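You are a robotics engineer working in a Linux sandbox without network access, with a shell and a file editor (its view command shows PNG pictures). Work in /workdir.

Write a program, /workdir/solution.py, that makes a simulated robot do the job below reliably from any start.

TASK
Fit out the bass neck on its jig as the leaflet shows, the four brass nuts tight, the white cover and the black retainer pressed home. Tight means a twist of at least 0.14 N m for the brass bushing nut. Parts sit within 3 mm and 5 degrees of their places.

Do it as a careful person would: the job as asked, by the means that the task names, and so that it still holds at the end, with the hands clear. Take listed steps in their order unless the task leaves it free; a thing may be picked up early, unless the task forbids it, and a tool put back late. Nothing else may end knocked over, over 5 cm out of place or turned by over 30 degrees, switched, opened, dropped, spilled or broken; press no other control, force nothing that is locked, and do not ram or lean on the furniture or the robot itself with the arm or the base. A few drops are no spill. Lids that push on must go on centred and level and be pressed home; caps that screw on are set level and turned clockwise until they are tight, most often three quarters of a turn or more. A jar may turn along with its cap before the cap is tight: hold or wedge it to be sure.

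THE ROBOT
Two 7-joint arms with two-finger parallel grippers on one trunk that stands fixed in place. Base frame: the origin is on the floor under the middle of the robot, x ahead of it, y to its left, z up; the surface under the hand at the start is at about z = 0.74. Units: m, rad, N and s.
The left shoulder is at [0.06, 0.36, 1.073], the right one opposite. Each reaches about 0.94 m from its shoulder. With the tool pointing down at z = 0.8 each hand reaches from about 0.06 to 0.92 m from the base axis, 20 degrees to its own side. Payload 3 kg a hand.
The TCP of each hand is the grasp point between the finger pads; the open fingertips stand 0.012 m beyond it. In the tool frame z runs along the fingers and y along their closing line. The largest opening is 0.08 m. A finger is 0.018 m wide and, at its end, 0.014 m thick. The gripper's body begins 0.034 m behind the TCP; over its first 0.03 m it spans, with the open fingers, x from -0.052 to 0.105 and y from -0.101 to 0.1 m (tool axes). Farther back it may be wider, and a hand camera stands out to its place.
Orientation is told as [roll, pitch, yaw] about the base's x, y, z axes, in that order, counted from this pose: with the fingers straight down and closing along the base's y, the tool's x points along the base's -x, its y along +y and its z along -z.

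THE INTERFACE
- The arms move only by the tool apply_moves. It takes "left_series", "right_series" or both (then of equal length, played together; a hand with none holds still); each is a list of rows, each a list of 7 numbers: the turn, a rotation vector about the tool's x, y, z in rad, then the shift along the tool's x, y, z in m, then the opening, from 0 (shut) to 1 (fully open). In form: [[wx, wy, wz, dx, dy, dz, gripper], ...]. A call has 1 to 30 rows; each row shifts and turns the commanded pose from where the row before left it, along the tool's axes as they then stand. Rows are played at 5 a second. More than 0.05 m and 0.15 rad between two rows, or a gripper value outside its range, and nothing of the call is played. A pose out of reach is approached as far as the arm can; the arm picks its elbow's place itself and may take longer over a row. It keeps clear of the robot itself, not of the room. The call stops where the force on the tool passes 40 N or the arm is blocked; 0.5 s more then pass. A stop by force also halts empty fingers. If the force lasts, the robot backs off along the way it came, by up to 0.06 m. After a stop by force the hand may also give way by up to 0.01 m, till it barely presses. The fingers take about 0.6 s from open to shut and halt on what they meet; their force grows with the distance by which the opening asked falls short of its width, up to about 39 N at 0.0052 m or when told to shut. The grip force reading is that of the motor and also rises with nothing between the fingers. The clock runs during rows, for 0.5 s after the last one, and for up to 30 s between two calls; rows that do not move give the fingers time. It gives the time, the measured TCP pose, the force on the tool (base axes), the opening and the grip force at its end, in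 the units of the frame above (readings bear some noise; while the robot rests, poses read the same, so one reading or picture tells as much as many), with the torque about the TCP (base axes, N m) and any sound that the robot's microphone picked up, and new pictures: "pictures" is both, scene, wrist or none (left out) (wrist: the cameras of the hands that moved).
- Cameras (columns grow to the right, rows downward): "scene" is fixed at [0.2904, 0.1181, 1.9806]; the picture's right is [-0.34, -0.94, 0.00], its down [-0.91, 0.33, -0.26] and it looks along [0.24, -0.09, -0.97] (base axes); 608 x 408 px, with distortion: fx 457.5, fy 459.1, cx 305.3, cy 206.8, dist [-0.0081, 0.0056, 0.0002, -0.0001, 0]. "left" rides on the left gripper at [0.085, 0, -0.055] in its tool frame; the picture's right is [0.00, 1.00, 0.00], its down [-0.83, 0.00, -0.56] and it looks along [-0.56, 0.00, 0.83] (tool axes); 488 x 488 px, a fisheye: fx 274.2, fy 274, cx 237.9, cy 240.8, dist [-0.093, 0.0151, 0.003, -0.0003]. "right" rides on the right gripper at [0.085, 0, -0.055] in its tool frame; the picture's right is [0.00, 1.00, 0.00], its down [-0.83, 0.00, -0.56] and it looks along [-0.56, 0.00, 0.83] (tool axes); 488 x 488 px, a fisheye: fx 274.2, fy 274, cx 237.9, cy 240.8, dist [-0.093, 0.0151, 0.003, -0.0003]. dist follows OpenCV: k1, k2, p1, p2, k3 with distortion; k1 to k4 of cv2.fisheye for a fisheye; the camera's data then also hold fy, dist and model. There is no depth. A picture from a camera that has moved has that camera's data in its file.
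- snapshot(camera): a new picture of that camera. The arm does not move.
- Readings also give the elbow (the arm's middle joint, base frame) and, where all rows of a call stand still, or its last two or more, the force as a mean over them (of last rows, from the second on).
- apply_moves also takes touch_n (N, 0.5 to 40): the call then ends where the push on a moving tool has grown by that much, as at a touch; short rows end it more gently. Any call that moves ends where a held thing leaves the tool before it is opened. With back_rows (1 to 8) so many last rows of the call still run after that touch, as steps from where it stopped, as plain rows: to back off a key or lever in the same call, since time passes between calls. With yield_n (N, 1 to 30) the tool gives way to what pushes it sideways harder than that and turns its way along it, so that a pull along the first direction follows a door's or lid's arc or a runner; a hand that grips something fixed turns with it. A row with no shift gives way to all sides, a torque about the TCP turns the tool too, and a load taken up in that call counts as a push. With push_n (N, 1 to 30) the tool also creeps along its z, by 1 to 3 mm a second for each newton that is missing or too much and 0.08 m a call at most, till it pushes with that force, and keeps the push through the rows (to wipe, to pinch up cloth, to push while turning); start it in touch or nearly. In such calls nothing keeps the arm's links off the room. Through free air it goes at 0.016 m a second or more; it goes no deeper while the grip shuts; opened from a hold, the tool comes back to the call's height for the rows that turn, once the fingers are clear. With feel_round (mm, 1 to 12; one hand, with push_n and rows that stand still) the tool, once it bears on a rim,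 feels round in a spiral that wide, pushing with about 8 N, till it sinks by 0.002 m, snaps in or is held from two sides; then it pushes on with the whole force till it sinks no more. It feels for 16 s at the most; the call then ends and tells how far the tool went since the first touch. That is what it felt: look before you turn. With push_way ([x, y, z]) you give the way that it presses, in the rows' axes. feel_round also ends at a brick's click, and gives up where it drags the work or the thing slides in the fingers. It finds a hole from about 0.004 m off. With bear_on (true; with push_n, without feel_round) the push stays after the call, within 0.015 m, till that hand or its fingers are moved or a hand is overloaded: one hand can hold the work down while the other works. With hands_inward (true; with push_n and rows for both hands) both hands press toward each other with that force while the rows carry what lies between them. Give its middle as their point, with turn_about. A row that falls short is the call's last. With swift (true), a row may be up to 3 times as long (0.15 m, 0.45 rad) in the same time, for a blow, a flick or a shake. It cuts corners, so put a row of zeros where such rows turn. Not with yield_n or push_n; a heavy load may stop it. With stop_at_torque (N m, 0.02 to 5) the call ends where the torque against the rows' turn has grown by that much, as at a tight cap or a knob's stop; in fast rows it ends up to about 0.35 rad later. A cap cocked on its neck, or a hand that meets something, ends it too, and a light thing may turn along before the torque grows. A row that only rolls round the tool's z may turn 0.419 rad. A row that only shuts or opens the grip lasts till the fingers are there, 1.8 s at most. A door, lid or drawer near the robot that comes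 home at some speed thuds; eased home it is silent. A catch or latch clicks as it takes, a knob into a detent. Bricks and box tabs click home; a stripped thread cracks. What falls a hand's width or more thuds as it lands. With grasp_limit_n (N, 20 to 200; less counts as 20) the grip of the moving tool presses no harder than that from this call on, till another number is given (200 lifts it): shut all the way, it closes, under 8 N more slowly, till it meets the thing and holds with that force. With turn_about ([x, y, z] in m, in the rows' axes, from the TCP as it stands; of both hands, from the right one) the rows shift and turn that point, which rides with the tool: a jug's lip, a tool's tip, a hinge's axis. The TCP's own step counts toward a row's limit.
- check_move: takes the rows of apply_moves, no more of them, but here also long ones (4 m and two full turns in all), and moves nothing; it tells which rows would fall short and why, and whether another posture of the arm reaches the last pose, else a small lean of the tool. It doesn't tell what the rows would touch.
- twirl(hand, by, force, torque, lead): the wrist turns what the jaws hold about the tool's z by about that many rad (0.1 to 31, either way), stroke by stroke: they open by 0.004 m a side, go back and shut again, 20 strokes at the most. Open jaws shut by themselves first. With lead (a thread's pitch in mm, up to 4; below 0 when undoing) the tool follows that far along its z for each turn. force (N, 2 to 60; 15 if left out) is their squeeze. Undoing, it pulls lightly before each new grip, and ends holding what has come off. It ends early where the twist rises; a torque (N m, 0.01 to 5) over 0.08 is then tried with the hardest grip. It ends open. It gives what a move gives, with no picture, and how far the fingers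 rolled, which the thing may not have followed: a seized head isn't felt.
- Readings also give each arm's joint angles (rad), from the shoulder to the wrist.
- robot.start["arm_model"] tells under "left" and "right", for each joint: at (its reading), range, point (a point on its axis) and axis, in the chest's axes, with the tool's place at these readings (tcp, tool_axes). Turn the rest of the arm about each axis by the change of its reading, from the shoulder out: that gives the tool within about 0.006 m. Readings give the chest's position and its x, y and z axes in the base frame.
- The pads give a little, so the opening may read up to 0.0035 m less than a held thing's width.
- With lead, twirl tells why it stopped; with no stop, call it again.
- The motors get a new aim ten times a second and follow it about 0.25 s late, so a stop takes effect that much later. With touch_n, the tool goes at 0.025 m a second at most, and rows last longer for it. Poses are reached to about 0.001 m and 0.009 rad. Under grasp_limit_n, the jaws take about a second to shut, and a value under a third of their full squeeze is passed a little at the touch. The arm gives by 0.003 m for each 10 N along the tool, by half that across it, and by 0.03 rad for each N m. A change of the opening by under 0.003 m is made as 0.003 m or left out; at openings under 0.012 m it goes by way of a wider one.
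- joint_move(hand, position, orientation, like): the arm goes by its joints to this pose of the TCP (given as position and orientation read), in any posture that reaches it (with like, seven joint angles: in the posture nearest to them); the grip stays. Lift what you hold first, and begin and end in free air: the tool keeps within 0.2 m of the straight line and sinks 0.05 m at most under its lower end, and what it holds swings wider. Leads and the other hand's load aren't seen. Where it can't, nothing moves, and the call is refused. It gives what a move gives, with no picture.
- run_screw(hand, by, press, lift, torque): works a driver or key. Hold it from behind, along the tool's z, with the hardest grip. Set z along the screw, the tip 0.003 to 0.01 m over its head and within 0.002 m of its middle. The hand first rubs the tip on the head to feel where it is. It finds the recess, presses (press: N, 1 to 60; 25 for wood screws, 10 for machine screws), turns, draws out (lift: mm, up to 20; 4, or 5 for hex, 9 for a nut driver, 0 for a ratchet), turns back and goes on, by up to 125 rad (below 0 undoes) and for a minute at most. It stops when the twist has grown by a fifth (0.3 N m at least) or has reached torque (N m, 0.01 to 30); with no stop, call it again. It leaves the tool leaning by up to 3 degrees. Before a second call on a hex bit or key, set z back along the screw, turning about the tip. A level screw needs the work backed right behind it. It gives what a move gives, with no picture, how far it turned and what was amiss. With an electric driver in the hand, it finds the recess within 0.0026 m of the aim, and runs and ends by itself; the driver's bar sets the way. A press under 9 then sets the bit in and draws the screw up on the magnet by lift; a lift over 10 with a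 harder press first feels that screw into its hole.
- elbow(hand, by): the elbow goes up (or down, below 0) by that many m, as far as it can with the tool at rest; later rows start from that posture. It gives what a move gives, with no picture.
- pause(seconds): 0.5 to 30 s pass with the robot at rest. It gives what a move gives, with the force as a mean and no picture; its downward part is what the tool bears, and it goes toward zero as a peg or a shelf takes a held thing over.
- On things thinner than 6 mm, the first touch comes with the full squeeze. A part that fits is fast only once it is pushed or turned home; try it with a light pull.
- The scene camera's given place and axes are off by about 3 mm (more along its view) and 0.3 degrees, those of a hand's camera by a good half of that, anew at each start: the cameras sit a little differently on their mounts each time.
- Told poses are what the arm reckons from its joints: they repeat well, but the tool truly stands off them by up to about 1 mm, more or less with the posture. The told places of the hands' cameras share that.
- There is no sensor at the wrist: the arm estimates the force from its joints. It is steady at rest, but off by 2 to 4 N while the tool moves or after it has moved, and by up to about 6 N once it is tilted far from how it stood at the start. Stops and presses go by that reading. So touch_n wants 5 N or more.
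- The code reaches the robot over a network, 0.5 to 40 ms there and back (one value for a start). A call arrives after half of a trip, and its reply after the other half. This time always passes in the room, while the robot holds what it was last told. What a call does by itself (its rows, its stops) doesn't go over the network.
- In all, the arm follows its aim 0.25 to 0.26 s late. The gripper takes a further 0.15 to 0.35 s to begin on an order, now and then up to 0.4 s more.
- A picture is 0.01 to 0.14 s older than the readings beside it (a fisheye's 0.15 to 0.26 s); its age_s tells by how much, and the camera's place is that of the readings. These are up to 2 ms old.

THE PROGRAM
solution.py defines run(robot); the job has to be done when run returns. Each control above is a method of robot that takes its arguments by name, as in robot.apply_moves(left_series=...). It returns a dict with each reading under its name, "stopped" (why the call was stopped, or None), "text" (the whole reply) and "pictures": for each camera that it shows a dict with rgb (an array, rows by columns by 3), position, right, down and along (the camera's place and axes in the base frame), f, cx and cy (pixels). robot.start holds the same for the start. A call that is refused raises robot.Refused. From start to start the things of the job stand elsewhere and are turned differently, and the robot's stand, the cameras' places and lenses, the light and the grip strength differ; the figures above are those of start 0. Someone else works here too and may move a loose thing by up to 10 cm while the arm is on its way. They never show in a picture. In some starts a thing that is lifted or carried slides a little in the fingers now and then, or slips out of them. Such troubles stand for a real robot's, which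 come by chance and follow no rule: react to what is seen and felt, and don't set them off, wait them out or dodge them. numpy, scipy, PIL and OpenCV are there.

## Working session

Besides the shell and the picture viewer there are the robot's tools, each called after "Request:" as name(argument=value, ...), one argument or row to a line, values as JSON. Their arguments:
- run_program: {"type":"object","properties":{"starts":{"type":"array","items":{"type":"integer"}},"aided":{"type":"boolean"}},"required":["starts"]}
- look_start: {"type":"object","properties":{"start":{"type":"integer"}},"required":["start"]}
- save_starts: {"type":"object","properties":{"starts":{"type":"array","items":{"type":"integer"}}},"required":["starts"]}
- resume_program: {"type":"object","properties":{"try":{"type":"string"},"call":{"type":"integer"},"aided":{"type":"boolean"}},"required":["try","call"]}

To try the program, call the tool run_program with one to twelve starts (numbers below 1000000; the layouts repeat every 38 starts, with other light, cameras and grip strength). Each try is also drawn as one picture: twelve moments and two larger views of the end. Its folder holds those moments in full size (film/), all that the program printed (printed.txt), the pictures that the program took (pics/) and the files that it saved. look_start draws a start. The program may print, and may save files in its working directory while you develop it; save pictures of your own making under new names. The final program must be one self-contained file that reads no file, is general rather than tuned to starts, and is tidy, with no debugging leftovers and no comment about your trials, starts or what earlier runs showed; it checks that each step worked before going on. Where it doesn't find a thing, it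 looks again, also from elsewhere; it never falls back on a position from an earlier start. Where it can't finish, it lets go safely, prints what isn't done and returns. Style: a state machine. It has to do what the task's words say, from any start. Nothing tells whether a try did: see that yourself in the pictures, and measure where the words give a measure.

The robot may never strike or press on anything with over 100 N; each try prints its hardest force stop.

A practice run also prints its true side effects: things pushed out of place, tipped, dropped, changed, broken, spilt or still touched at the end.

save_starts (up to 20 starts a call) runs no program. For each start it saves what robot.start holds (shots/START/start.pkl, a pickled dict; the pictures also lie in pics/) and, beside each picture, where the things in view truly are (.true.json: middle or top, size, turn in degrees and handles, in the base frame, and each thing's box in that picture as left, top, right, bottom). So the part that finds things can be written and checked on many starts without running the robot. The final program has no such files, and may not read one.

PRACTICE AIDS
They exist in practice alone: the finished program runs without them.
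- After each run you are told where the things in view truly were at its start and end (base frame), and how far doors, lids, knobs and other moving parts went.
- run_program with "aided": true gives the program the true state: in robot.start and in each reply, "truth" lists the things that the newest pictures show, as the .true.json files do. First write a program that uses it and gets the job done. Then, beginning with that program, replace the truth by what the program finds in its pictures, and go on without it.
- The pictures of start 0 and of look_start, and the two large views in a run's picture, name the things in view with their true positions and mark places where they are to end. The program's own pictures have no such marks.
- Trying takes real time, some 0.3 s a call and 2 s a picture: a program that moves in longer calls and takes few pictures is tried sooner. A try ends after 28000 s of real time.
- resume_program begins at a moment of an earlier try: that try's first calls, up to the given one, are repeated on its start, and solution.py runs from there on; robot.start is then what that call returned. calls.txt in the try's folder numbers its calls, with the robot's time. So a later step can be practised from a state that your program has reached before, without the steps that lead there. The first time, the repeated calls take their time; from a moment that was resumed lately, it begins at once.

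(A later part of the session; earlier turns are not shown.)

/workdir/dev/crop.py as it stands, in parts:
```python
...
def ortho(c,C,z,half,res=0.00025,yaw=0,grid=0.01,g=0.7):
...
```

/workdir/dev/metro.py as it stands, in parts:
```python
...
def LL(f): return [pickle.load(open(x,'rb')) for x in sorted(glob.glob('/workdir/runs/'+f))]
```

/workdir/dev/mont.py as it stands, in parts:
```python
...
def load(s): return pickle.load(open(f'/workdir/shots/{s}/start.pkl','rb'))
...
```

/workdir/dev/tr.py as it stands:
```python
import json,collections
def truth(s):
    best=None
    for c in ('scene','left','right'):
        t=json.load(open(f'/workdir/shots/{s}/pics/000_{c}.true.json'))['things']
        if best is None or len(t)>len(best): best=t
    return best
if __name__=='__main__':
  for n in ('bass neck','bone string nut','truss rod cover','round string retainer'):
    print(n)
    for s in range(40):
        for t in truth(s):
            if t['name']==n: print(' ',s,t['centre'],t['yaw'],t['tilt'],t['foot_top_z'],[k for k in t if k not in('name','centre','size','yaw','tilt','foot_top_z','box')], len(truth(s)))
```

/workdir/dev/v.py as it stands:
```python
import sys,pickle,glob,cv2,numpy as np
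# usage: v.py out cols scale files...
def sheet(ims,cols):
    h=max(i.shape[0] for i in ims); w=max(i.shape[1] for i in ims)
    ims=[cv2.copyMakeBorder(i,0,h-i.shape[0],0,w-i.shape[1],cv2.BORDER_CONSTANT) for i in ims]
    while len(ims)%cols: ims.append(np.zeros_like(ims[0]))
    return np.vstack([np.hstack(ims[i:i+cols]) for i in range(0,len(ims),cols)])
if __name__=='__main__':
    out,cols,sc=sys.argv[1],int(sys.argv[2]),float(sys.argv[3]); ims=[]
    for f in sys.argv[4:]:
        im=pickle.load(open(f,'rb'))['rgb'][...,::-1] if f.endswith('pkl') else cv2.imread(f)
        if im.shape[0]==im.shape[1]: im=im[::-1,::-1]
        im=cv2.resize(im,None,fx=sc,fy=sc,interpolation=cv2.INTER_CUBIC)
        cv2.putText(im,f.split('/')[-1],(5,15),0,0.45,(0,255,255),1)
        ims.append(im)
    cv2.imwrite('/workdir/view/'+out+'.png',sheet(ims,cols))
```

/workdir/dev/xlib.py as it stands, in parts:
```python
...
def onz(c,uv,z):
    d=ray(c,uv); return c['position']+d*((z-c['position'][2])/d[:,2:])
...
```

```bash
cd /workdir
cd dev; cat > m5.py <<'E'
from metro import *
from tr import truth
ims=[]
for s in (0,3,19,24,27,35):
    V=LL(f'006_start{s}/snap*'); G=[float(x) for x in open(f'/workdir/runs/006_start{s}/printed.txt').read().split('[')[1].split(']')[0].split()]
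    ims.append(ortho(V[1],[G[0]-0.0,G[1]-0.1],0.74,(0.5,0.42),res=0.0016,yaw=-np.pi/2,grid=0.1))
cv2.imwrite('/workdir/view/a.png',sheet(ims,3))
import json
rel=[]
for s in range(38):
    d=pickle.load(open(f'/workdir/shots/{s}/start.pkl','rb')); pts=[]
    for cam in('left','right'):
        c=d['pictures'][cam]; im=c['rgb'].astype(float)+10; im/=np.median(im[100:300,100:380].reshape(-1,3),0)
        m=(np.log(im[...,1]/im[...,0])>0.2)&(np.log(im[...,1]/im[...,2])>0.08)
        m=cv2.morphologyEx(m.astype(np.uint8),cv2.MORPH_OPEN,np.ones((2,2)))
        from xlib import onz
        v,u=np.nonzero(m)
        if len(u): pts.append(onz(c,np.c_[u,v],.774))
    P=max(pts,key=len); G=np.median(P,0)
    T=truth(s); q=np.array([t['centre'][:2] for t in T if t['name'] not in('bass neck',)])-G[:2]; rel.append(q)
    n=[t for t in T if t['name']=='bass neck'][0]
    print(s,G[:2].round(2),len(P),(np.array(n['centre'][:2])-G[:2]).round(2),end=' | ')
rel=np.vstack(rel); print(rel.min(0),rel.max(0))
im=np.zeros((400,450,3),np.uint8)
for x,y in rel: cv2.circle(im,(int(150-y*500),int(200-x*500)),2,(255,255,255),-1)
cv2.circle(im,(150,200),5,(0,255,0),-1)
cv2.imwrite('/workdir/view/b.png',im)
E
python3 m5.py
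```

```text
0 [ 0.66 -0.02] 2628 [-0.18  0.34] | 1 [0.66 0.07] 2460 [-0.17  0.32] | 2 [ 0.61 -0.03] 1722 [-0.21  0.29] | 3 [ 0.66 -0.07] 2778 [-0.14  0.29] | 4 [ 0.62 -0.03] 334 [-0.18  0.31] | 5 [0.57 0.07] 600 [-0.19  0.24] | 6 [ 0.56 -0.08] 274 [-0.19  0.3 ] | 7 [ 0.62 -0.01] 391 [-0.16  0.34] | 8 [ 0.61 -0.03] 4031 [-0.16  0.28] | 9 [ 0.71 -0.07] 907 [-0.19  0.33] | 10 [0.66 0.07] 1885 [-0.16  0.27] | 11 [ 0.66 -0.02] 2002 [-0.19  0.33] | 12 [0.62 0.03] 6977 [-0.16  0.3 ] | 13 [ 0.56 -0.03] 2582 [-0.16  0.32] | 14 [0.61 0.02] 3600 [-0.18  0.34] | 15 [0.62 0.08] 1636 [-0.16  0.32] | 16 [0.57 0.02] 1512 [-0.18  0.31] | 17 [0.56 0.02] 1825 [-0.18  0.33] | 18 [0.67 0.07] 2989 [-0.18  0.33] | 19 [ 0.76 -0.08] 1202 [-0.18  0.31] | 20 [ 0.67 -0.07] 1801 [-0.2   0.33] | 21 [0.62 0.08] 280 [-0.17  0.27] | 22 [0.66 0.07] 2656 [-0.19  0.26] | 23 [0.67 0.03] 410 [-0.19  0.32] | 24 [0.71 0.03] 1697 [-0.14  0.27] | 25 [ 0.71 -0.08] 297 [-0.17  0.31] | 26 [ 0.67 -0.07] 1326 [-0.13  0.31] | 27 [0.51 0.18] 201 [-0.17  0.29] | 28 [ 0.57 -0.  ] 21 [-0.19  0.31] | 29 [0.56 0.07] 329 [-0.15  0.33] | 30 [0.57 0.03] 261 [-0.21  0.29] | 31 [0.72 0.02] 2402 [-0.19  0.34] | 32 [0.66 0.02] 2118 [-0.15  0.31] | 33 [0.71 0.13] 2137 [-0.18  0.3 ] | 34 [ 0.56 -0.08] 518 [-0.19  0.31] | 35 [ 0.72 -0.02] 1771 [-0.19  0.33] | 36 [ 0.57 -0.02] 2370 [-0.17  0.26] | 37 [0.61 0.12] 3116 [-0.16  0.26] | [-0.25446483 -0.46262045] [0.26921958 0.1489229 ]
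```

View /workdir/view/a.png

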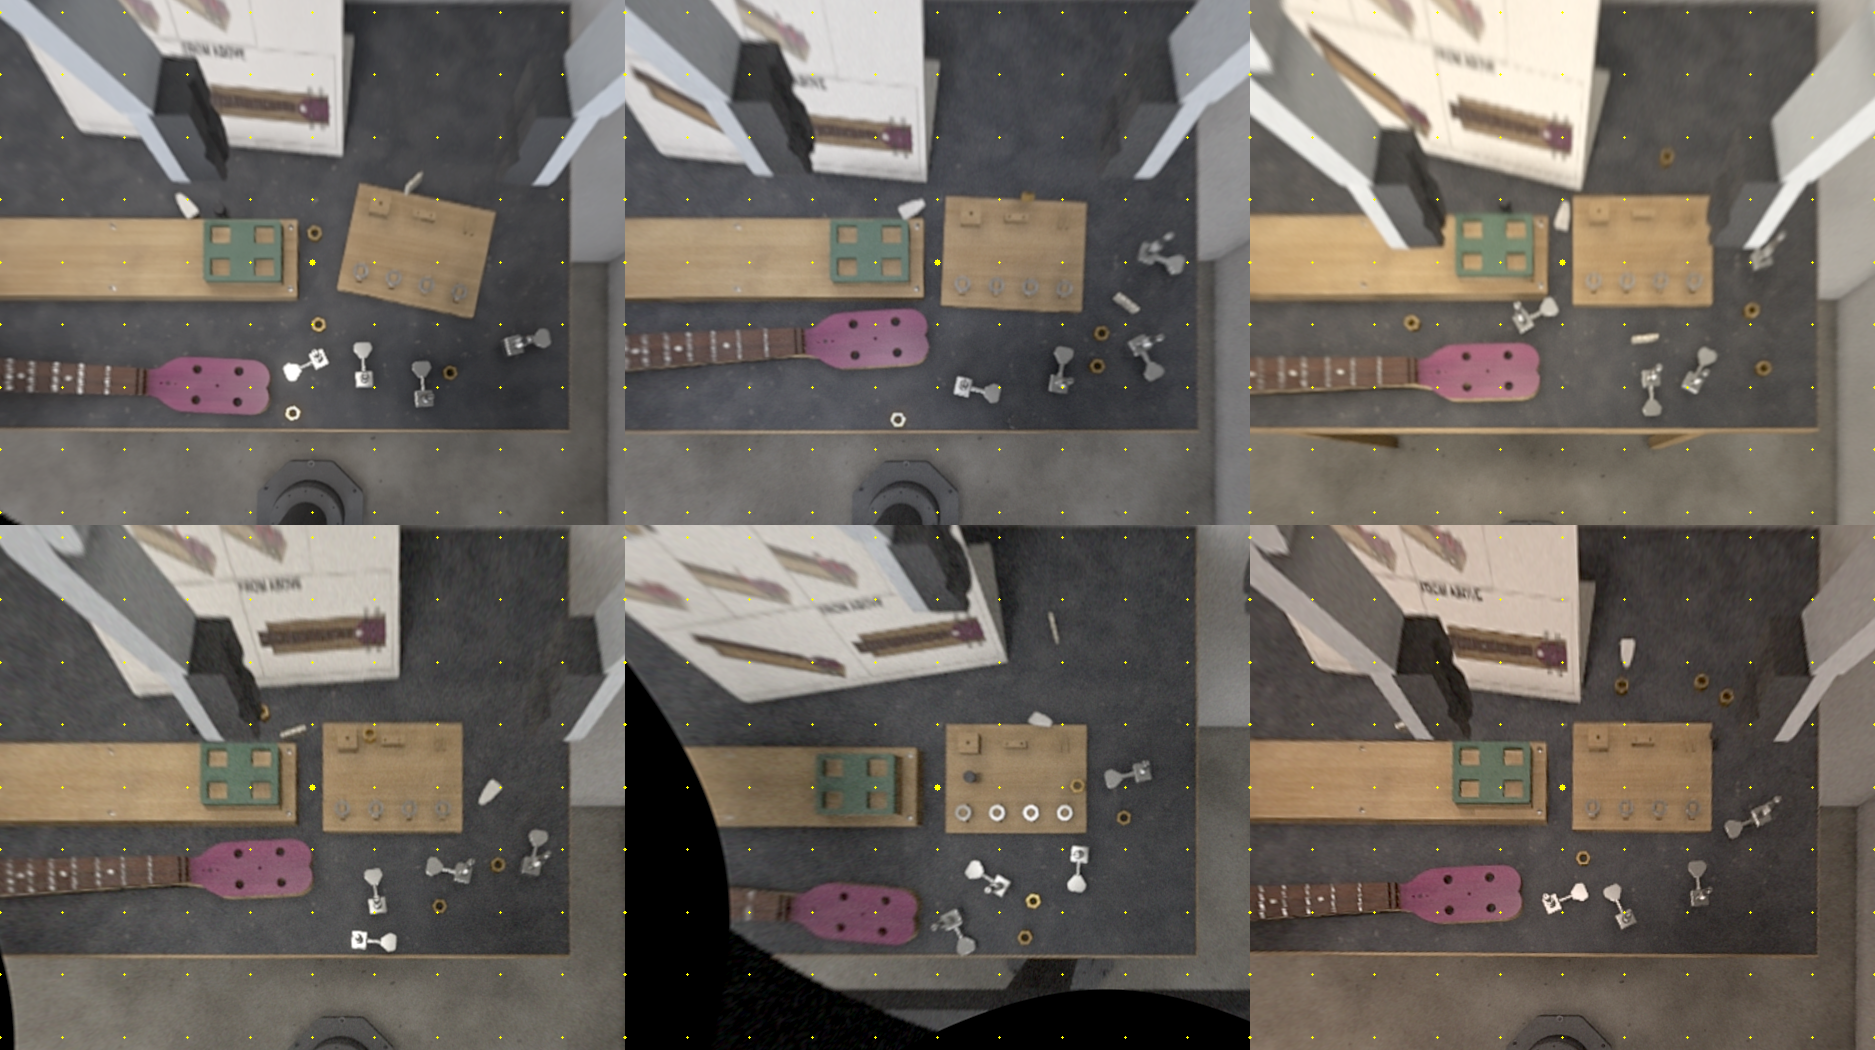

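View /workdir/view/b.png

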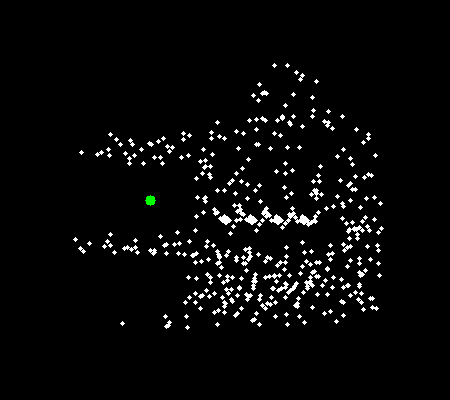

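```bash
cd /workdir && ls -la . dev src runs && cat dev/xlib.py
```

```text
.:
total 48
drwxr-xr-x  9 agent agent 4096 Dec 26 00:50 .
drwxr-xr-x 22 root  root  4096 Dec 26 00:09 ..
drwxr-xr-x  2 agent agent 4096 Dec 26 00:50 dev
drwxr-xr-x  2 agent agent 4096 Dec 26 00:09 pics
drwxr-xr-x 17 agent agent 4096 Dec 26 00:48 runs
drwxr-xr-x 42 agent agent 4096 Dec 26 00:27 shots
-rw-r--r--  1 agent agent 5077 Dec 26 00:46 solution.py
drwxr-xr-x  2 agent agent 4096 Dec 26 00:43 src
drwxr-xr-x  3 agent agent 4096 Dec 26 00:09 start0
drwxr-xr-x  2 agent agent 4096 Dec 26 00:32 view

dev:
total 72
drwxr-xr-x 2 agent agent 4096 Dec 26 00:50 .
drwxr-xr-x 9 agent agent 4096 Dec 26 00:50 ..
-rw-r--r-- 1 agent agent  196 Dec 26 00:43 cam9.pkl
-rw-r--r-- 1 agent agent 1528 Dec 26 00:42 crop.py
-rw-r--r-- 1 agent agent 1391 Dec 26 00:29 e1.py
-rw-r--r-- 1 agent agent 2752 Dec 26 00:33 e2.py
-rw-r--r-- 1 agent agent 1503 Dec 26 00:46 e3.py
-rw-r--r-- 1 agent agent  877 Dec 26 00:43 m1.py
-rw-r--r-- 1 agent agent  649 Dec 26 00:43 m2.py
-rw-r--r-- 1 agent agent 3182 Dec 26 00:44 m3.py
-rw-r--r-- 1 agent agent 1087 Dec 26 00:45 m4.py
-rw-r--r-- 1 agent agent 1418 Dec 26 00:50 m5.py
-rw-r--r-- 1 agent agent 4473 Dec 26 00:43 metro.py
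-rw-r--r-- 1 agent agent  776 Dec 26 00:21 mont.py
-rw-r--r-- 1 agent agent  603 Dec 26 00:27 tr.py
-rw-r--r-- 1 agent agent  898 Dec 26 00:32 v.py
-rw-r--r-- 1 agent agent 3574 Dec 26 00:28 xlib.py

runs:
total 68
drwxr-xr-x 17 agent agent 4096 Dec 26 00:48 .
drwxr-xr-x  9 agent agent 4096 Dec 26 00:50 ..
drwxr-xr-x  3 agent agent 4096 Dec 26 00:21 002_start1
drwxr-xr-x  4 agent agent 4096 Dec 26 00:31 004_start0
drwxr-xr-x  4 agent agent 4096 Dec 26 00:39 005_start9
drwxr-xr-x  4 agent agent 4096 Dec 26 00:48 006_start0
drwxr-xr-x  4 agent agent 4096 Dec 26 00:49 006_start10
drwxr-xr-x  4 agent agent 4096 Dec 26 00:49 006_start12
drwxr-xr-x  4 agent agent 4096 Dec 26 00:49 006_start15
drwxr-xr-x  4 agent agent 4096 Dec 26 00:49 006_start19
drwxr-xr-x  4 agent agent 4096 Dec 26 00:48 006_start2
drwxr-xr-x  4 agent agent 4096 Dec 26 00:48 006_start20
drwxr-xr-x  4 agent agent 4096 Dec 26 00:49 006_start21
drwxr-xr-x  4 agent agent 4096 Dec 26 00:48 006_start24
drwxr-xr-x  4 agent agent 4096 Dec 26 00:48 006_start27
drwxr-xr-x  4 agent agent 4096 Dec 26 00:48 006_start3
drwxr-xr-x  4 agent agent 4096 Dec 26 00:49 006_start35

src:
total 16
drwxr-xr-x 2 agent agent 4096 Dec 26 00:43 .
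drwxr-xr-x 9 agent agent 4096 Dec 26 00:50 ..
-rw-r--r-- 1 agent agent 6496 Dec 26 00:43 a_geometry.py
import math, pickle, time
import numpy as np, cv2
from scipy.spatial.transform import Rotation as Rot
R0=np.diag([-1.,1.,-1.])
def rz(a): return Rot.from_rotvec([0,0,a]).as_matrix()
def ry(a): return Rot.from_rotvec([0,a,0]).as_matrix()
def rx(a): return Rot.from_rotvec([a,0,0]).as_matrix()
def ori2R(o): return Rot.from_euler('xyz',o).as_matrix()@R0
def R2ori(R): return Rot.from_matrix(R@R0.T).as_euler('xyz')
def down(yaw=0,pitch=0,roll=0): return rz(yaw)@ry(pitch)@rx(roll)@R0
class X:
    def __init__(s,robot):
        s.r=robot; s.last=robot.start; s.g={h:min(1,robot.start[h+'_width']/0.08) for h in('left','right')}; s.n=0; s.log=[]
    def pose(s,h): return np.array(s.last[h+'_position']),ori2R(s.last[h+'_orientation'])
    def rows(s,h,p,R,g=None,step=0.04,astep=0.14,frm=None):
        p0,Ra=frm or s.pose(h)
        g=s.g[h] if g is None else g
        rv=Rot.from_matrix(Ra.T@R).as_rotvec()
        n=max(1,int(math.ceil(max(np.linalg.norm(p-p0)/step,np.linalg.norm(rv)/astep))))
        out=[];Rc=Ra
        for i in range(n):
            out.append([*map(float,rv/n),*map(float,Rc.T@((p-p0)/n)),float(g)])
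            Rc=Rc@Rot.from_rotvec(rv/n).as_matrix()
        return out
    def play(s,h,rows,**k):
        k.setdefault('pictures','none')
        for i in range(0,len(rows),30):
            s.last=s.r.apply_moves(**{h+'_series':rows[i:i+30]},**k)
            s.g[h]=rows[i:i+30][-1][6]
            if s.last['stopped']: print('STOP',s.last['stopped']); break
        return s.last
    def go(s,h,p,R=None,g=None,step=0.04,astep=0.14,**k):
        p=np.array(p,float); R=s.pose(h)[1] if R is None else R
        r=s.play(h,s.rows(h,p,R,g,step,astep),**k)
        q,Q=s.pose(h)
        print(h,'go',p.round(4),'err mm',((q-p)*1e3).round(1),'deg',np.degrees(Rot.from_matrix(Q@R.T).as_rotvec()).round(2),'F',r[h+'_force'],'w',r[h+'_width'],'t',r['t'])
        return r
    def grip(s,h,g,**k):
        r=s.play(h,[[0,0,0,0,0,0,g]],**k); print('grip',g,r[h+'_width'],r[h+'_grasp_force']); return r
    def snap(s,cam,tag=''):
        r=s.r.snapshot(camera=cam); s.n+=1
        d=dict(r['pictures'][cam]); d['truth']=r.get('truth'); d['reading']={k:v for k,v in r.items() if k not in('pictures','truth')}
        pickle.dump(d,open(f'snap_{s.n:03d}_{cam}{tag}.pkl','wb'))
        return r
    def camgo(s,h,target,dist,yaw=0,pitch=0,**k):
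        """camera looks at target from dist"""
        R=down(yaw,pitch); al=R@np.array([-.562,0,.827])
        c=np.array(target)-al*dist
        return s.go(h,c-R@np.array([.085,0,-.055]),R,**k)
def ray(c,uv):
    uv=np.atleast_2d(np.array(uv,float)); K=np.array([[c['f'],0,c['cx']],[0,c['fy'],c['cy']],[0,0,1]])
    if c['model']=='fisheye': n=cv2.fisheye.undistortPoints(uv[:,None],K,np.array(c['dist'],float))[:,0]
    else: n=cv2.undistortPoints(uv[:,None],K,np.array(c['dist'],float))[:,0]
    return n[:,:1]*c['right']+n[:,1:]*c['down']+c['along']
def onz(c,uv,z):
    d=ray(c,uv); return c['position']+d*((z-c['position'][2])/d[:,2:])
def proj(c,P):
    P=np.array(P,float); q=(P-c['position'])@np.array([c['right'],c['down'],c['along']]).T
    if c['model']=='fisheye':
        r=np.hypot(q[...,0],q[...,1])+1e-12; t=np.arctan2(r,q[...,2]); k=c['dist']; t2=t*t
        s=t*(1+t2*(k[0]+t2*(k[1]+t2*(k[2]+t2*k[3]))))/r
        x,y=q[...,0]*s,q[...,1]*s
    else:
        a,b=q[...,0]/q[...,2],q[...,1]/q[...,2]; k=c['dist']; r2=a*a+b*b; s=1+k[0]*r2+k[1]*r2*r2+k[4]*r2**3
        x=a*s+2*k[2]*a*b+k[3]*(r2+2*a*a); y=b*s+k[2]*(r2+2*b*b)+2*k[3]*a*b
    return np.stack([x*c['f']+c['cx'],y*c['fy']+c['cy']],-1)
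```

```bash
cd /workdir && cat src/a_geometry.py && cat dev/metro.py && cat dev/tr.py dev/v.py dev/crop.py
```

```text
import itertools
import math

import cv2
import numpy as np
from scipy import ndimage
from scipy.spatial.transform import Rotation

MM = 0.001
UP = np.array([0.0, 0.0, 1.0])
FINGERS_DOWN = np.diag([-1.0, 1.0, -1.0])


# ---------------------------------------------------------------- poses (4 x 4 matrices)

def turn(vector):
    return Rotation.from_rotvec(vector).as_matrix()


def turn_vector(matrix):
    return Rotation.from_matrix(matrix[:3, :3]).as_rotvec()


def pose(place=(0, 0, 0), axes=None, yaw=0.0):
    result = np.eye(4)
    result[:3, :3] = turn(UP * yaw) if axes is None else axes
    result[:3, 3] = place
    return result


def inverse(a):
    return pose(-a[:3, :3].T @ a[:3, 3], a[:3, :3].T)


def apply(a, points):
    return np.asarray(points, float) @ a[:3, :3].T + a[:3, 3]


def shifted(a, by):
    return pose(a[:3, 3] + by, a[:3, :3])


def nudged(a, step):
    """The pose shifted by step[:3] and turned about its own origin by step[3:], both in outer axes."""
    return pose(a[:3, 3] + step[:3], turn(step[3:6]) @ a[:3, :3])


def gap(a, b):
    """Distance and angle between two poses."""
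    return np.linalg.norm(a[:3, 3] - b[:3, 3]), np.linalg.norm(turn_vector(a[:3, :3].T @ b[:3, :3]))


def yaw_of(a):
    return math.atan2(a[1, 0] - a[0, 1], a[0, 0] + a[1, 1])


def tilt_of(a):
    return math.acos(np.clip(a[2, 2], -1, 1))


def wrap(angle, period=2 * math.pi):
    return (angle + period / 2) % period - period / 2


def unit(vector):
    return vector / (np.linalg.norm(vector, axis=-1, keepdims=True) + 1e-12)


def pointing(yaw=0.0, pitch=0.0):
    """Tool axes with the fingers down, leant by pitch about their closing line and turned by yaw."""
    return turn(UP * yaw) @ turn([0, pitch, 0]) @ FINGERS_DOWN


# ---------------------------------------------------------------- shapes (drawn in mm, kept in m)

def box(length, width, x=0.0, y=0.0):
    return np.array([[-1, -1], [1, -1], [1, 1], [-1, 1]]) * [length / 2, width / 2] + [x, y]


def disc(diameter, x=0.0, y=0.0, sides=24):
    angles = (np.arange(sides) + 0.5) * 2 * math.pi / sides
    return np.c_[np.cos(angles), np.sin(angles)] * diameter / 2 + [x, y]


def mirrored(half):
    """A counter-clockwise outline from its half with y > 0, given with falling x."""
    half = np.array(half, float)
    return np.vstack([half, half[::-1] * [1, -1]])


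class Shape:
    """A rigid thing made of upright prisms (outline, bottom, top), less the pits sunk into it."""

    def __init__(self, solids, pits=(), cell=0.2, spacing=1.5):
        self.cell = cell * MM
        prisms = [(np.asarray(o, float) * MM, a * MM, b * MM, sign)
                  for group, sign in ((solids, 1), (pits, -1)) for o, a, b in group]
        self._paint(prisms)
        self._trace(prisms, spacing * MM)
        self.corners = np.vstack([np.c_[o, np.full(len(o), z)] for o, a, b, sign in prisms if sign > 0 for z in (a, b)])
        self.middle = (self.corners.min(0) + self.corners.max(0)) / 2
        self.radius = np.linalg.norm(self.corners - self.middle, axis=1).max()

    def _paint(self, prisms):
        """Maps of the lowest and highest material over each cell, a little smaller than the thing."""
        flat = np.vstack([p[0] for p in prisms])
        self.origin = flat.min(0) - 3 * self.cell
        size = np.ceil((flat.max(0) - self.origin) / self.cell).astype(int) + 4
        self.low, self.high = np.full(size, np.inf), np.full(size, -np.inf)
        for outline, bottom, top, sign in prisms:
            mask = np.zeros(size, np.uint8)
            cv2.fillPoly(mask, [np.round((outline - self.origin)[:, ::-1] / self.cell * 16).astype(np.int32)], 1, shift=4)
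            inside = (cv2.erode if sign > 0 else cv2.dilate)(mask, np.ones((3, 3), np.uint8)) > 0
            if sign > 0:
                self.low[inside] = np.minimum(self.low[inside], bottom)
                self.high[inside] = np.maximum(self.high[inside], top)
            else:
                self.high[inside] = np.minimum(self.high[inside], bottom)

    def _trace(self, prisms, spacing):
        """Points along every edge, each with its direction and the normals of the two faces that meet there."""
        rows = []
        for index, (outline, bottom, top, sign) in enumerate(prisms):
            sides = np.c_[np.roll(outline, -1, 0) - outline, np.zeros(len(outline))]
            normals = sign * np.cross(unit(sides), UP)
            for k, (corner, side, normal) in enumerate(zip(outline, sides, normals)):
                count = max(1, int(np.linalg.norm(side) / spacing + 0.137))
                for share in (np.arange(count) + 0.5) / count:
                    place = np.r_[corner, 0] + share * side
                    rows.append((place + UP * top, unit(side), normal, UP, index))
                    rows.append((place + UP * bottom, unit(side), normal, -sign * UP, index))
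                count = int((top - bottom) / spacing + 0.137) if sign > 0 else 0
                for share in (np.arange(count) + 0.5) / count:
                    rows.append((np.r_[corner, bottom + share * (top - bottom)], UP, normal, normals[k - 1], index))
        self.points, self.ways, self.face_a, self.face_b, self.owner = (np.array(c) for c in zip(*rows))
        self.sharp = (self.face_a * self.face_b).sum(1) < 0.7

    def holds(self, points):
        """Which of these points (own frame) lie in the material."""
        index = np.rint((points[..., :2] - self.origin) / self.cell).astype(int)
        i, j = np.clip(index[..., 0], 0, self.low.shape[0] - 1), np.clip(index[..., 1], 0, self.low.shape[1] - 1)
        return (points[..., 2] > self.low[i, j] + 0.1 * MM) & (points[..., 2] < self.high[i, j] - 0.1 * MM)

    def hides(self, points, eye):
        """Which of these points the thing hides from the eye (all in its own frame)."""
        steps = np.r_[np.arange(0.5, 6, 0.5), np.arange(6, 30, 1.0), np.arange(30, 70, 2.0)] * MM
        return self.holds(points[:, None] + unit(eye - points)[:, None] * steps[:, None]).any(1)

    def seen_from(self, eye):
        """Indices of the edge points that show, and whether each lies on an outline rather than a crease."""
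        sight = eye - self.points
        front_a, front_b = (sight * self.face_a).sum(1) > 0, (sight * self.face_b).sum(1) > 0
        outline = front_a != front_b
        index = np.nonzero(outline | (front_a & front_b & self.sharp))[0]
        index = index[~self.hides(self.points[index], eye)]
        return index, outline[index]
import sys,glob,pickle; sys.path[:0]=['/workdir/src','/workdir/dev']
from a_geometry import *
from xlib import proj,ori2R
from crop import pin,gam,L,ortho
from v import sheet
from scipy.optimize import least_squares
def fixcam(c,fix):
    """fix: 6-vector in the camera's axes"""
    A=np.array([c['right'],c['down'],c['along']]); c=dict(c)
    c['position']=c['position']+fix[:3]@A
    c['right'],c['down'],c['along']=turn(fix[3:6]).T@A
    return c
def measure(c,uv,n,reach,chan=None):
    img=c['rgb'].astype(np.float32)
    if chan is not None: img=(img@np.array(chan,np.float32))[...,None]
    s=np.arange(-reach-1,reach+1.01,0.5); t=np.c_[-n[:,1],n[:,0]]
    P=uv[:,None,None]+s[None,:,None,None]*n[:,None,None]+np.array([-1,0,1])[None,None,:,None]*t[:,None,None]
    P=P.reshape(len(uv),-1,2).astype(np.float32)
    pr=cv2.remap(img,P[...,0],P[...,1],cv2.INTER_CUBIC).reshape(len(uv),len(s),3,-1).mean(2)
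    g=np.linalg.norm(pr[:,2:]-pr[:,:-2],axis=2); ss=s[1:-1]
    pk=np.zeros_like(g); pk[:,1:-1]=(g[:,1:-1]>=g[:,2:])&(g[:,1:-1]>=g[:,:-2])
    k=np.clip(np.argmax(pk*g*np.exp(-.5*(ss/reach*1.5)**2),1),1,len(ss)-2); i=np.arange(len(uv))
    a,b,d=g[i,k-1],g[i,k],g[i,k+1]; off=ss[k]+0.5*np.clip(0.5*(a-d)/(a-2*b+d-1e-9),-1,1)
    return off,b*pk[i,k]
def fit(make,par,T,views,free=(),dof=(0,1,2,5),cam=None,freecam=False,reaches=(5,3,2,1.5,1.5),chan=None,g0=6,outline_only=False,perview=0,verbose=True):
    par=dict(par); cam=np.zeros(6) if cam is None else cam.copy(); pv=np.zeros((len(views),3))
    for reach in reaches:
        S=make(par); D=[]
        for k in free:
            p2=dict(par); p2[k]+=1e-3; D.append((make(p2).points-S.points)/1e-3)
        obs=[]
        for vi,c0 in enumerate(views):
            c=fixcam(c0,cam); c['position']=c['position']+pv[vi]
            idx,ol=S.seen_from(apply(inverse(T),c['position']))
            if outline_only: idx=idx[ol]
            uv=proj(c,apply(T,S.points[idx])); d=proj(c,apply(T,S.points[idx]+S.ways[idx]*1e-4))-uv
            ok=(np.linalg.norm(uv-244,axis=1)<255)&(uv[:,1]<395)&(uv.min(1)>5)&(uv.max(1)<482)&~((uv[:,1]>300)&(abs(uv[:,0]-240)>85))
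            idx,uv,d=idx[ok],uv[ok],unit(d[ok]); n=np.c_[d[:,1],-d[:,0]]
            if len(idx)==0: obs.append(None); continue
            off,st=measure(c,uv,n,reach,chan)
            obs.append((idx,uv+off[:,None]*n,n,st**2/(st**2+g0**2)))
        nd=len(dof); nf=len(free)
        def res(x,split=False):
            step=np.zeros(6); step[list(dof)]=x[:nd]*1e-3; T2=nudged(T,step)
            P=S.points+sum(Dk*xk for Dk,xk in zip(D,x[nd:nd+nf]))
            cm=cam+(x[nd+nf:nd+nf+6]*1e-3 if freecam else 0); out=[]
            q=pv+(x[-3*len(views):].reshape(-1,3)*1e-3 if perview else 0)
            for vi,(c0,o) in enumerate(zip(views,obs)):
                if o is None: continue
                c=fixcam(c0,cm); c['position']=c['position']+q[vi]
                out.append(((proj(c,apply(T2,P[o[0]]))-o[1])*o[2]).sum(1)*o[3])
            if split: return out
            if perview: out.append(q.ravel()*1e3*perview)
            out.append(x*1e-2)
            return np.concatenate(out)
        x=least_squares(res,np.zeros(nd+nf+6*freecam+(3*len(views) if perview else 0)),loss='cauchy',f_scale=0.2*reach,max_nfev=15).x
        r=res(x,True)
        step=np.zeros(6); step[list(dof)]=x[:nd]*1e-3; T=nudged(T,step)
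        for k,xk in zip(free,x[nd:]): par[k]+=xk
        if freecam: cam=cam+x[nd+nf:nd+nf+6]*1e-3
        if perview: pv=pv+x[-3*len(views):].reshape(-1,3)*1e-3
    if verbose:
        print('pose',T[:3,3].round(5),np.degrees(turn_vector(T)).round(2),{k:round(float(par[k]),2) for k in free})
        print('med res',[round(float(np.median(abs(a))),2) for a in r],'cam',(cam*1e3).round(2))
        if perview: print((pv*1e3).round(2).tolist())
    vs=[]
    for vi,c0 in enumerate(views):
        c=fixcam(c0,cam); c['position']=c['position']+pv[vi]; vs.append(c)
    return T,par,cam,vs
def draw(S,T,c,half,n=480,at=None):
    im,(P,r,dn,half,n)=pin(c,apply(T,S.middle if at is None else at),half,n); im=gam(im,.7).copy()
    idx,ol=S.seen_from(apply(inverse(T),c['position'])); Q=apply(T,S.points[idx])-c['position']
    a=P-c['position']; d=np.linalg.norm(a); a=a/d; Q=Q/(Q@a)[:,None]*d
    for q,o in zip(Q,ol): cv2.circle(im,(int((q@r/half+1)/2*n),int((q@dn/half+1)/2*n)),1,(0,0,255) if o else (255,100,0),-1)
    return im
def LL(f): return [pickle.load(open(x,'rb')) for x in sorted(glob.glob('/workdir/runs/'+f))]
import json,collections
def truth(s):
    best=None
    for c in ('scene','left','right'):
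        t=json.load(open(f'/workdir/shots/{s}/pics/000_{c}.true.json'))['things']
        if best is None or len(t)>len(best): best=t
    return best
if __name__=='__main__':
  for n in ('bass neck','bone string nut','truss rod cover','round string retainer'):
    print(n)
    for s in range(40):
        for t in truth(s):
            if t['name']==n: print(' ',s,t['centre'],t['yaw'],t['tilt'],t['foot_top_z'],[k for k in t if k not in('name','centre','size','yaw','tilt','foot_top_z','box')], len(truth(s)))
import sys,pickle,glob,cv2,numpy as np
# usage: v.py out cols scale files...
def sheet(ims,cols):
    h=max(i.shape[0] for i in ims); w=max(i.shape[1] for i in ims)
    ims=[cv2.copyMakeBorder(i,0,h-i.shape[0],0,w-i.shape[1],cv2.BORDER_CONSTANT) for i in ims]
    while len(ims)%cols: ims.append(np.zeros_like(ims[0]))
    return np.vstack([np.hstack(ims[i:i+cols]) for i in range(0,len(ims),cols)])
if __name__=='__main__':
    out,cols,sc=sys.argv[1],int(sys.argv[2]),float(sys.argv[3]); ims=[]
    for f in sys.argv[4:]:
        im=pickle.load(open(f,'rb'))['rgb'][...,::-1] if f.endswith('pkl') else cv2.imread(f)
        if im.shape[0]==im.shape[1]: im=im[::-1,::-1]
        im=cv2.resize(im,None,fx=sc,fy=sc,interpolation=cv2.INTER_CUBIC)
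        cv2.putText(im,f.split('/')[-1],(5,15),0,0.45,(0,255,255),1)
        ims.append(im)
    cv2.imwrite('/workdir/view/'+out+'.png',sheet(ims,cols))
import sys,pickle,cv2,numpy as np
sys.path.insert(0,'/workdir/dev')
from xlib import *
from v import sheet
def pin(c,P,half,n=480):
    """pinhole view centred on P, half = half-size in m at P's distance, z up"""
    P=np.array(P,float); a=P-c['position']; d=np.linalg.norm(a); a/=d
    r=np.cross(a,[0,0,1.])
    if np.linalg.norm(r)<0.25: r=-c['right']-a*(-c['right']@a)
    r/=np.linalg.norm(r); dn=np.cross(a,r)
    t=(np.arange(n)+.5)/n*2-1; X,Y=np.meshgrid(t*half,t*half)
    uv=proj(c,P+X[...,None]*r+Y[...,None]*dn).astype(np.float32)
    return cv2.remap(c['rgb'][...,::-1],uv[...,0],uv[...,1],cv2.INTER_CUBIC),(P,r,dn,half,n)
def gam(im,g=0.6): return (255*(im/255.)**g).astype(np.uint8)
def ortho(c,C,z,half,res=0.00025,yaw=0,grid=0.01,g=0.7):
    hx,hy=(half,half) if np.isscalar(half) else half
    a=np.arange(-hx,hx,res)+res/2; b=np.arange(hy,-hy,-res)-res/2
    A,B=np.meshgrid(a,b); ca,sa=np.cos(yaw),np.sin(yaw)
    P=np.stack([C[0]+ca*A-sa*B,C[1]+sa*A+ca*B,np.full_like(A,z)],-1)
    uv=proj(c,P).astype(np.float32)
    im=gam(cv2.remap(np.ascontiguousarray(c['rgb'][...,::-1]),uv[...,0],uv[...,1],cv2.INTER_CUBIC),g)
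    if grid:
        for x in np.arange(-int(hx/grid),int(hx/grid)+1)*grid:
            for y in np.arange(-int(hy/grid),int(hy/grid)+1)*grid:
                cv2.circle(im,(int(round((x+hx)/res-.5)),int(round((hy-y)/res-.5))),3 if abs(x)+abs(y)<1e-9 else 1,(0,255,255),-1)
    return im
def L(f): 
    import glob
    return pickle.load(open(sorted(glob.glob('/workdir/runs/'+f))[0],'rb'))
```

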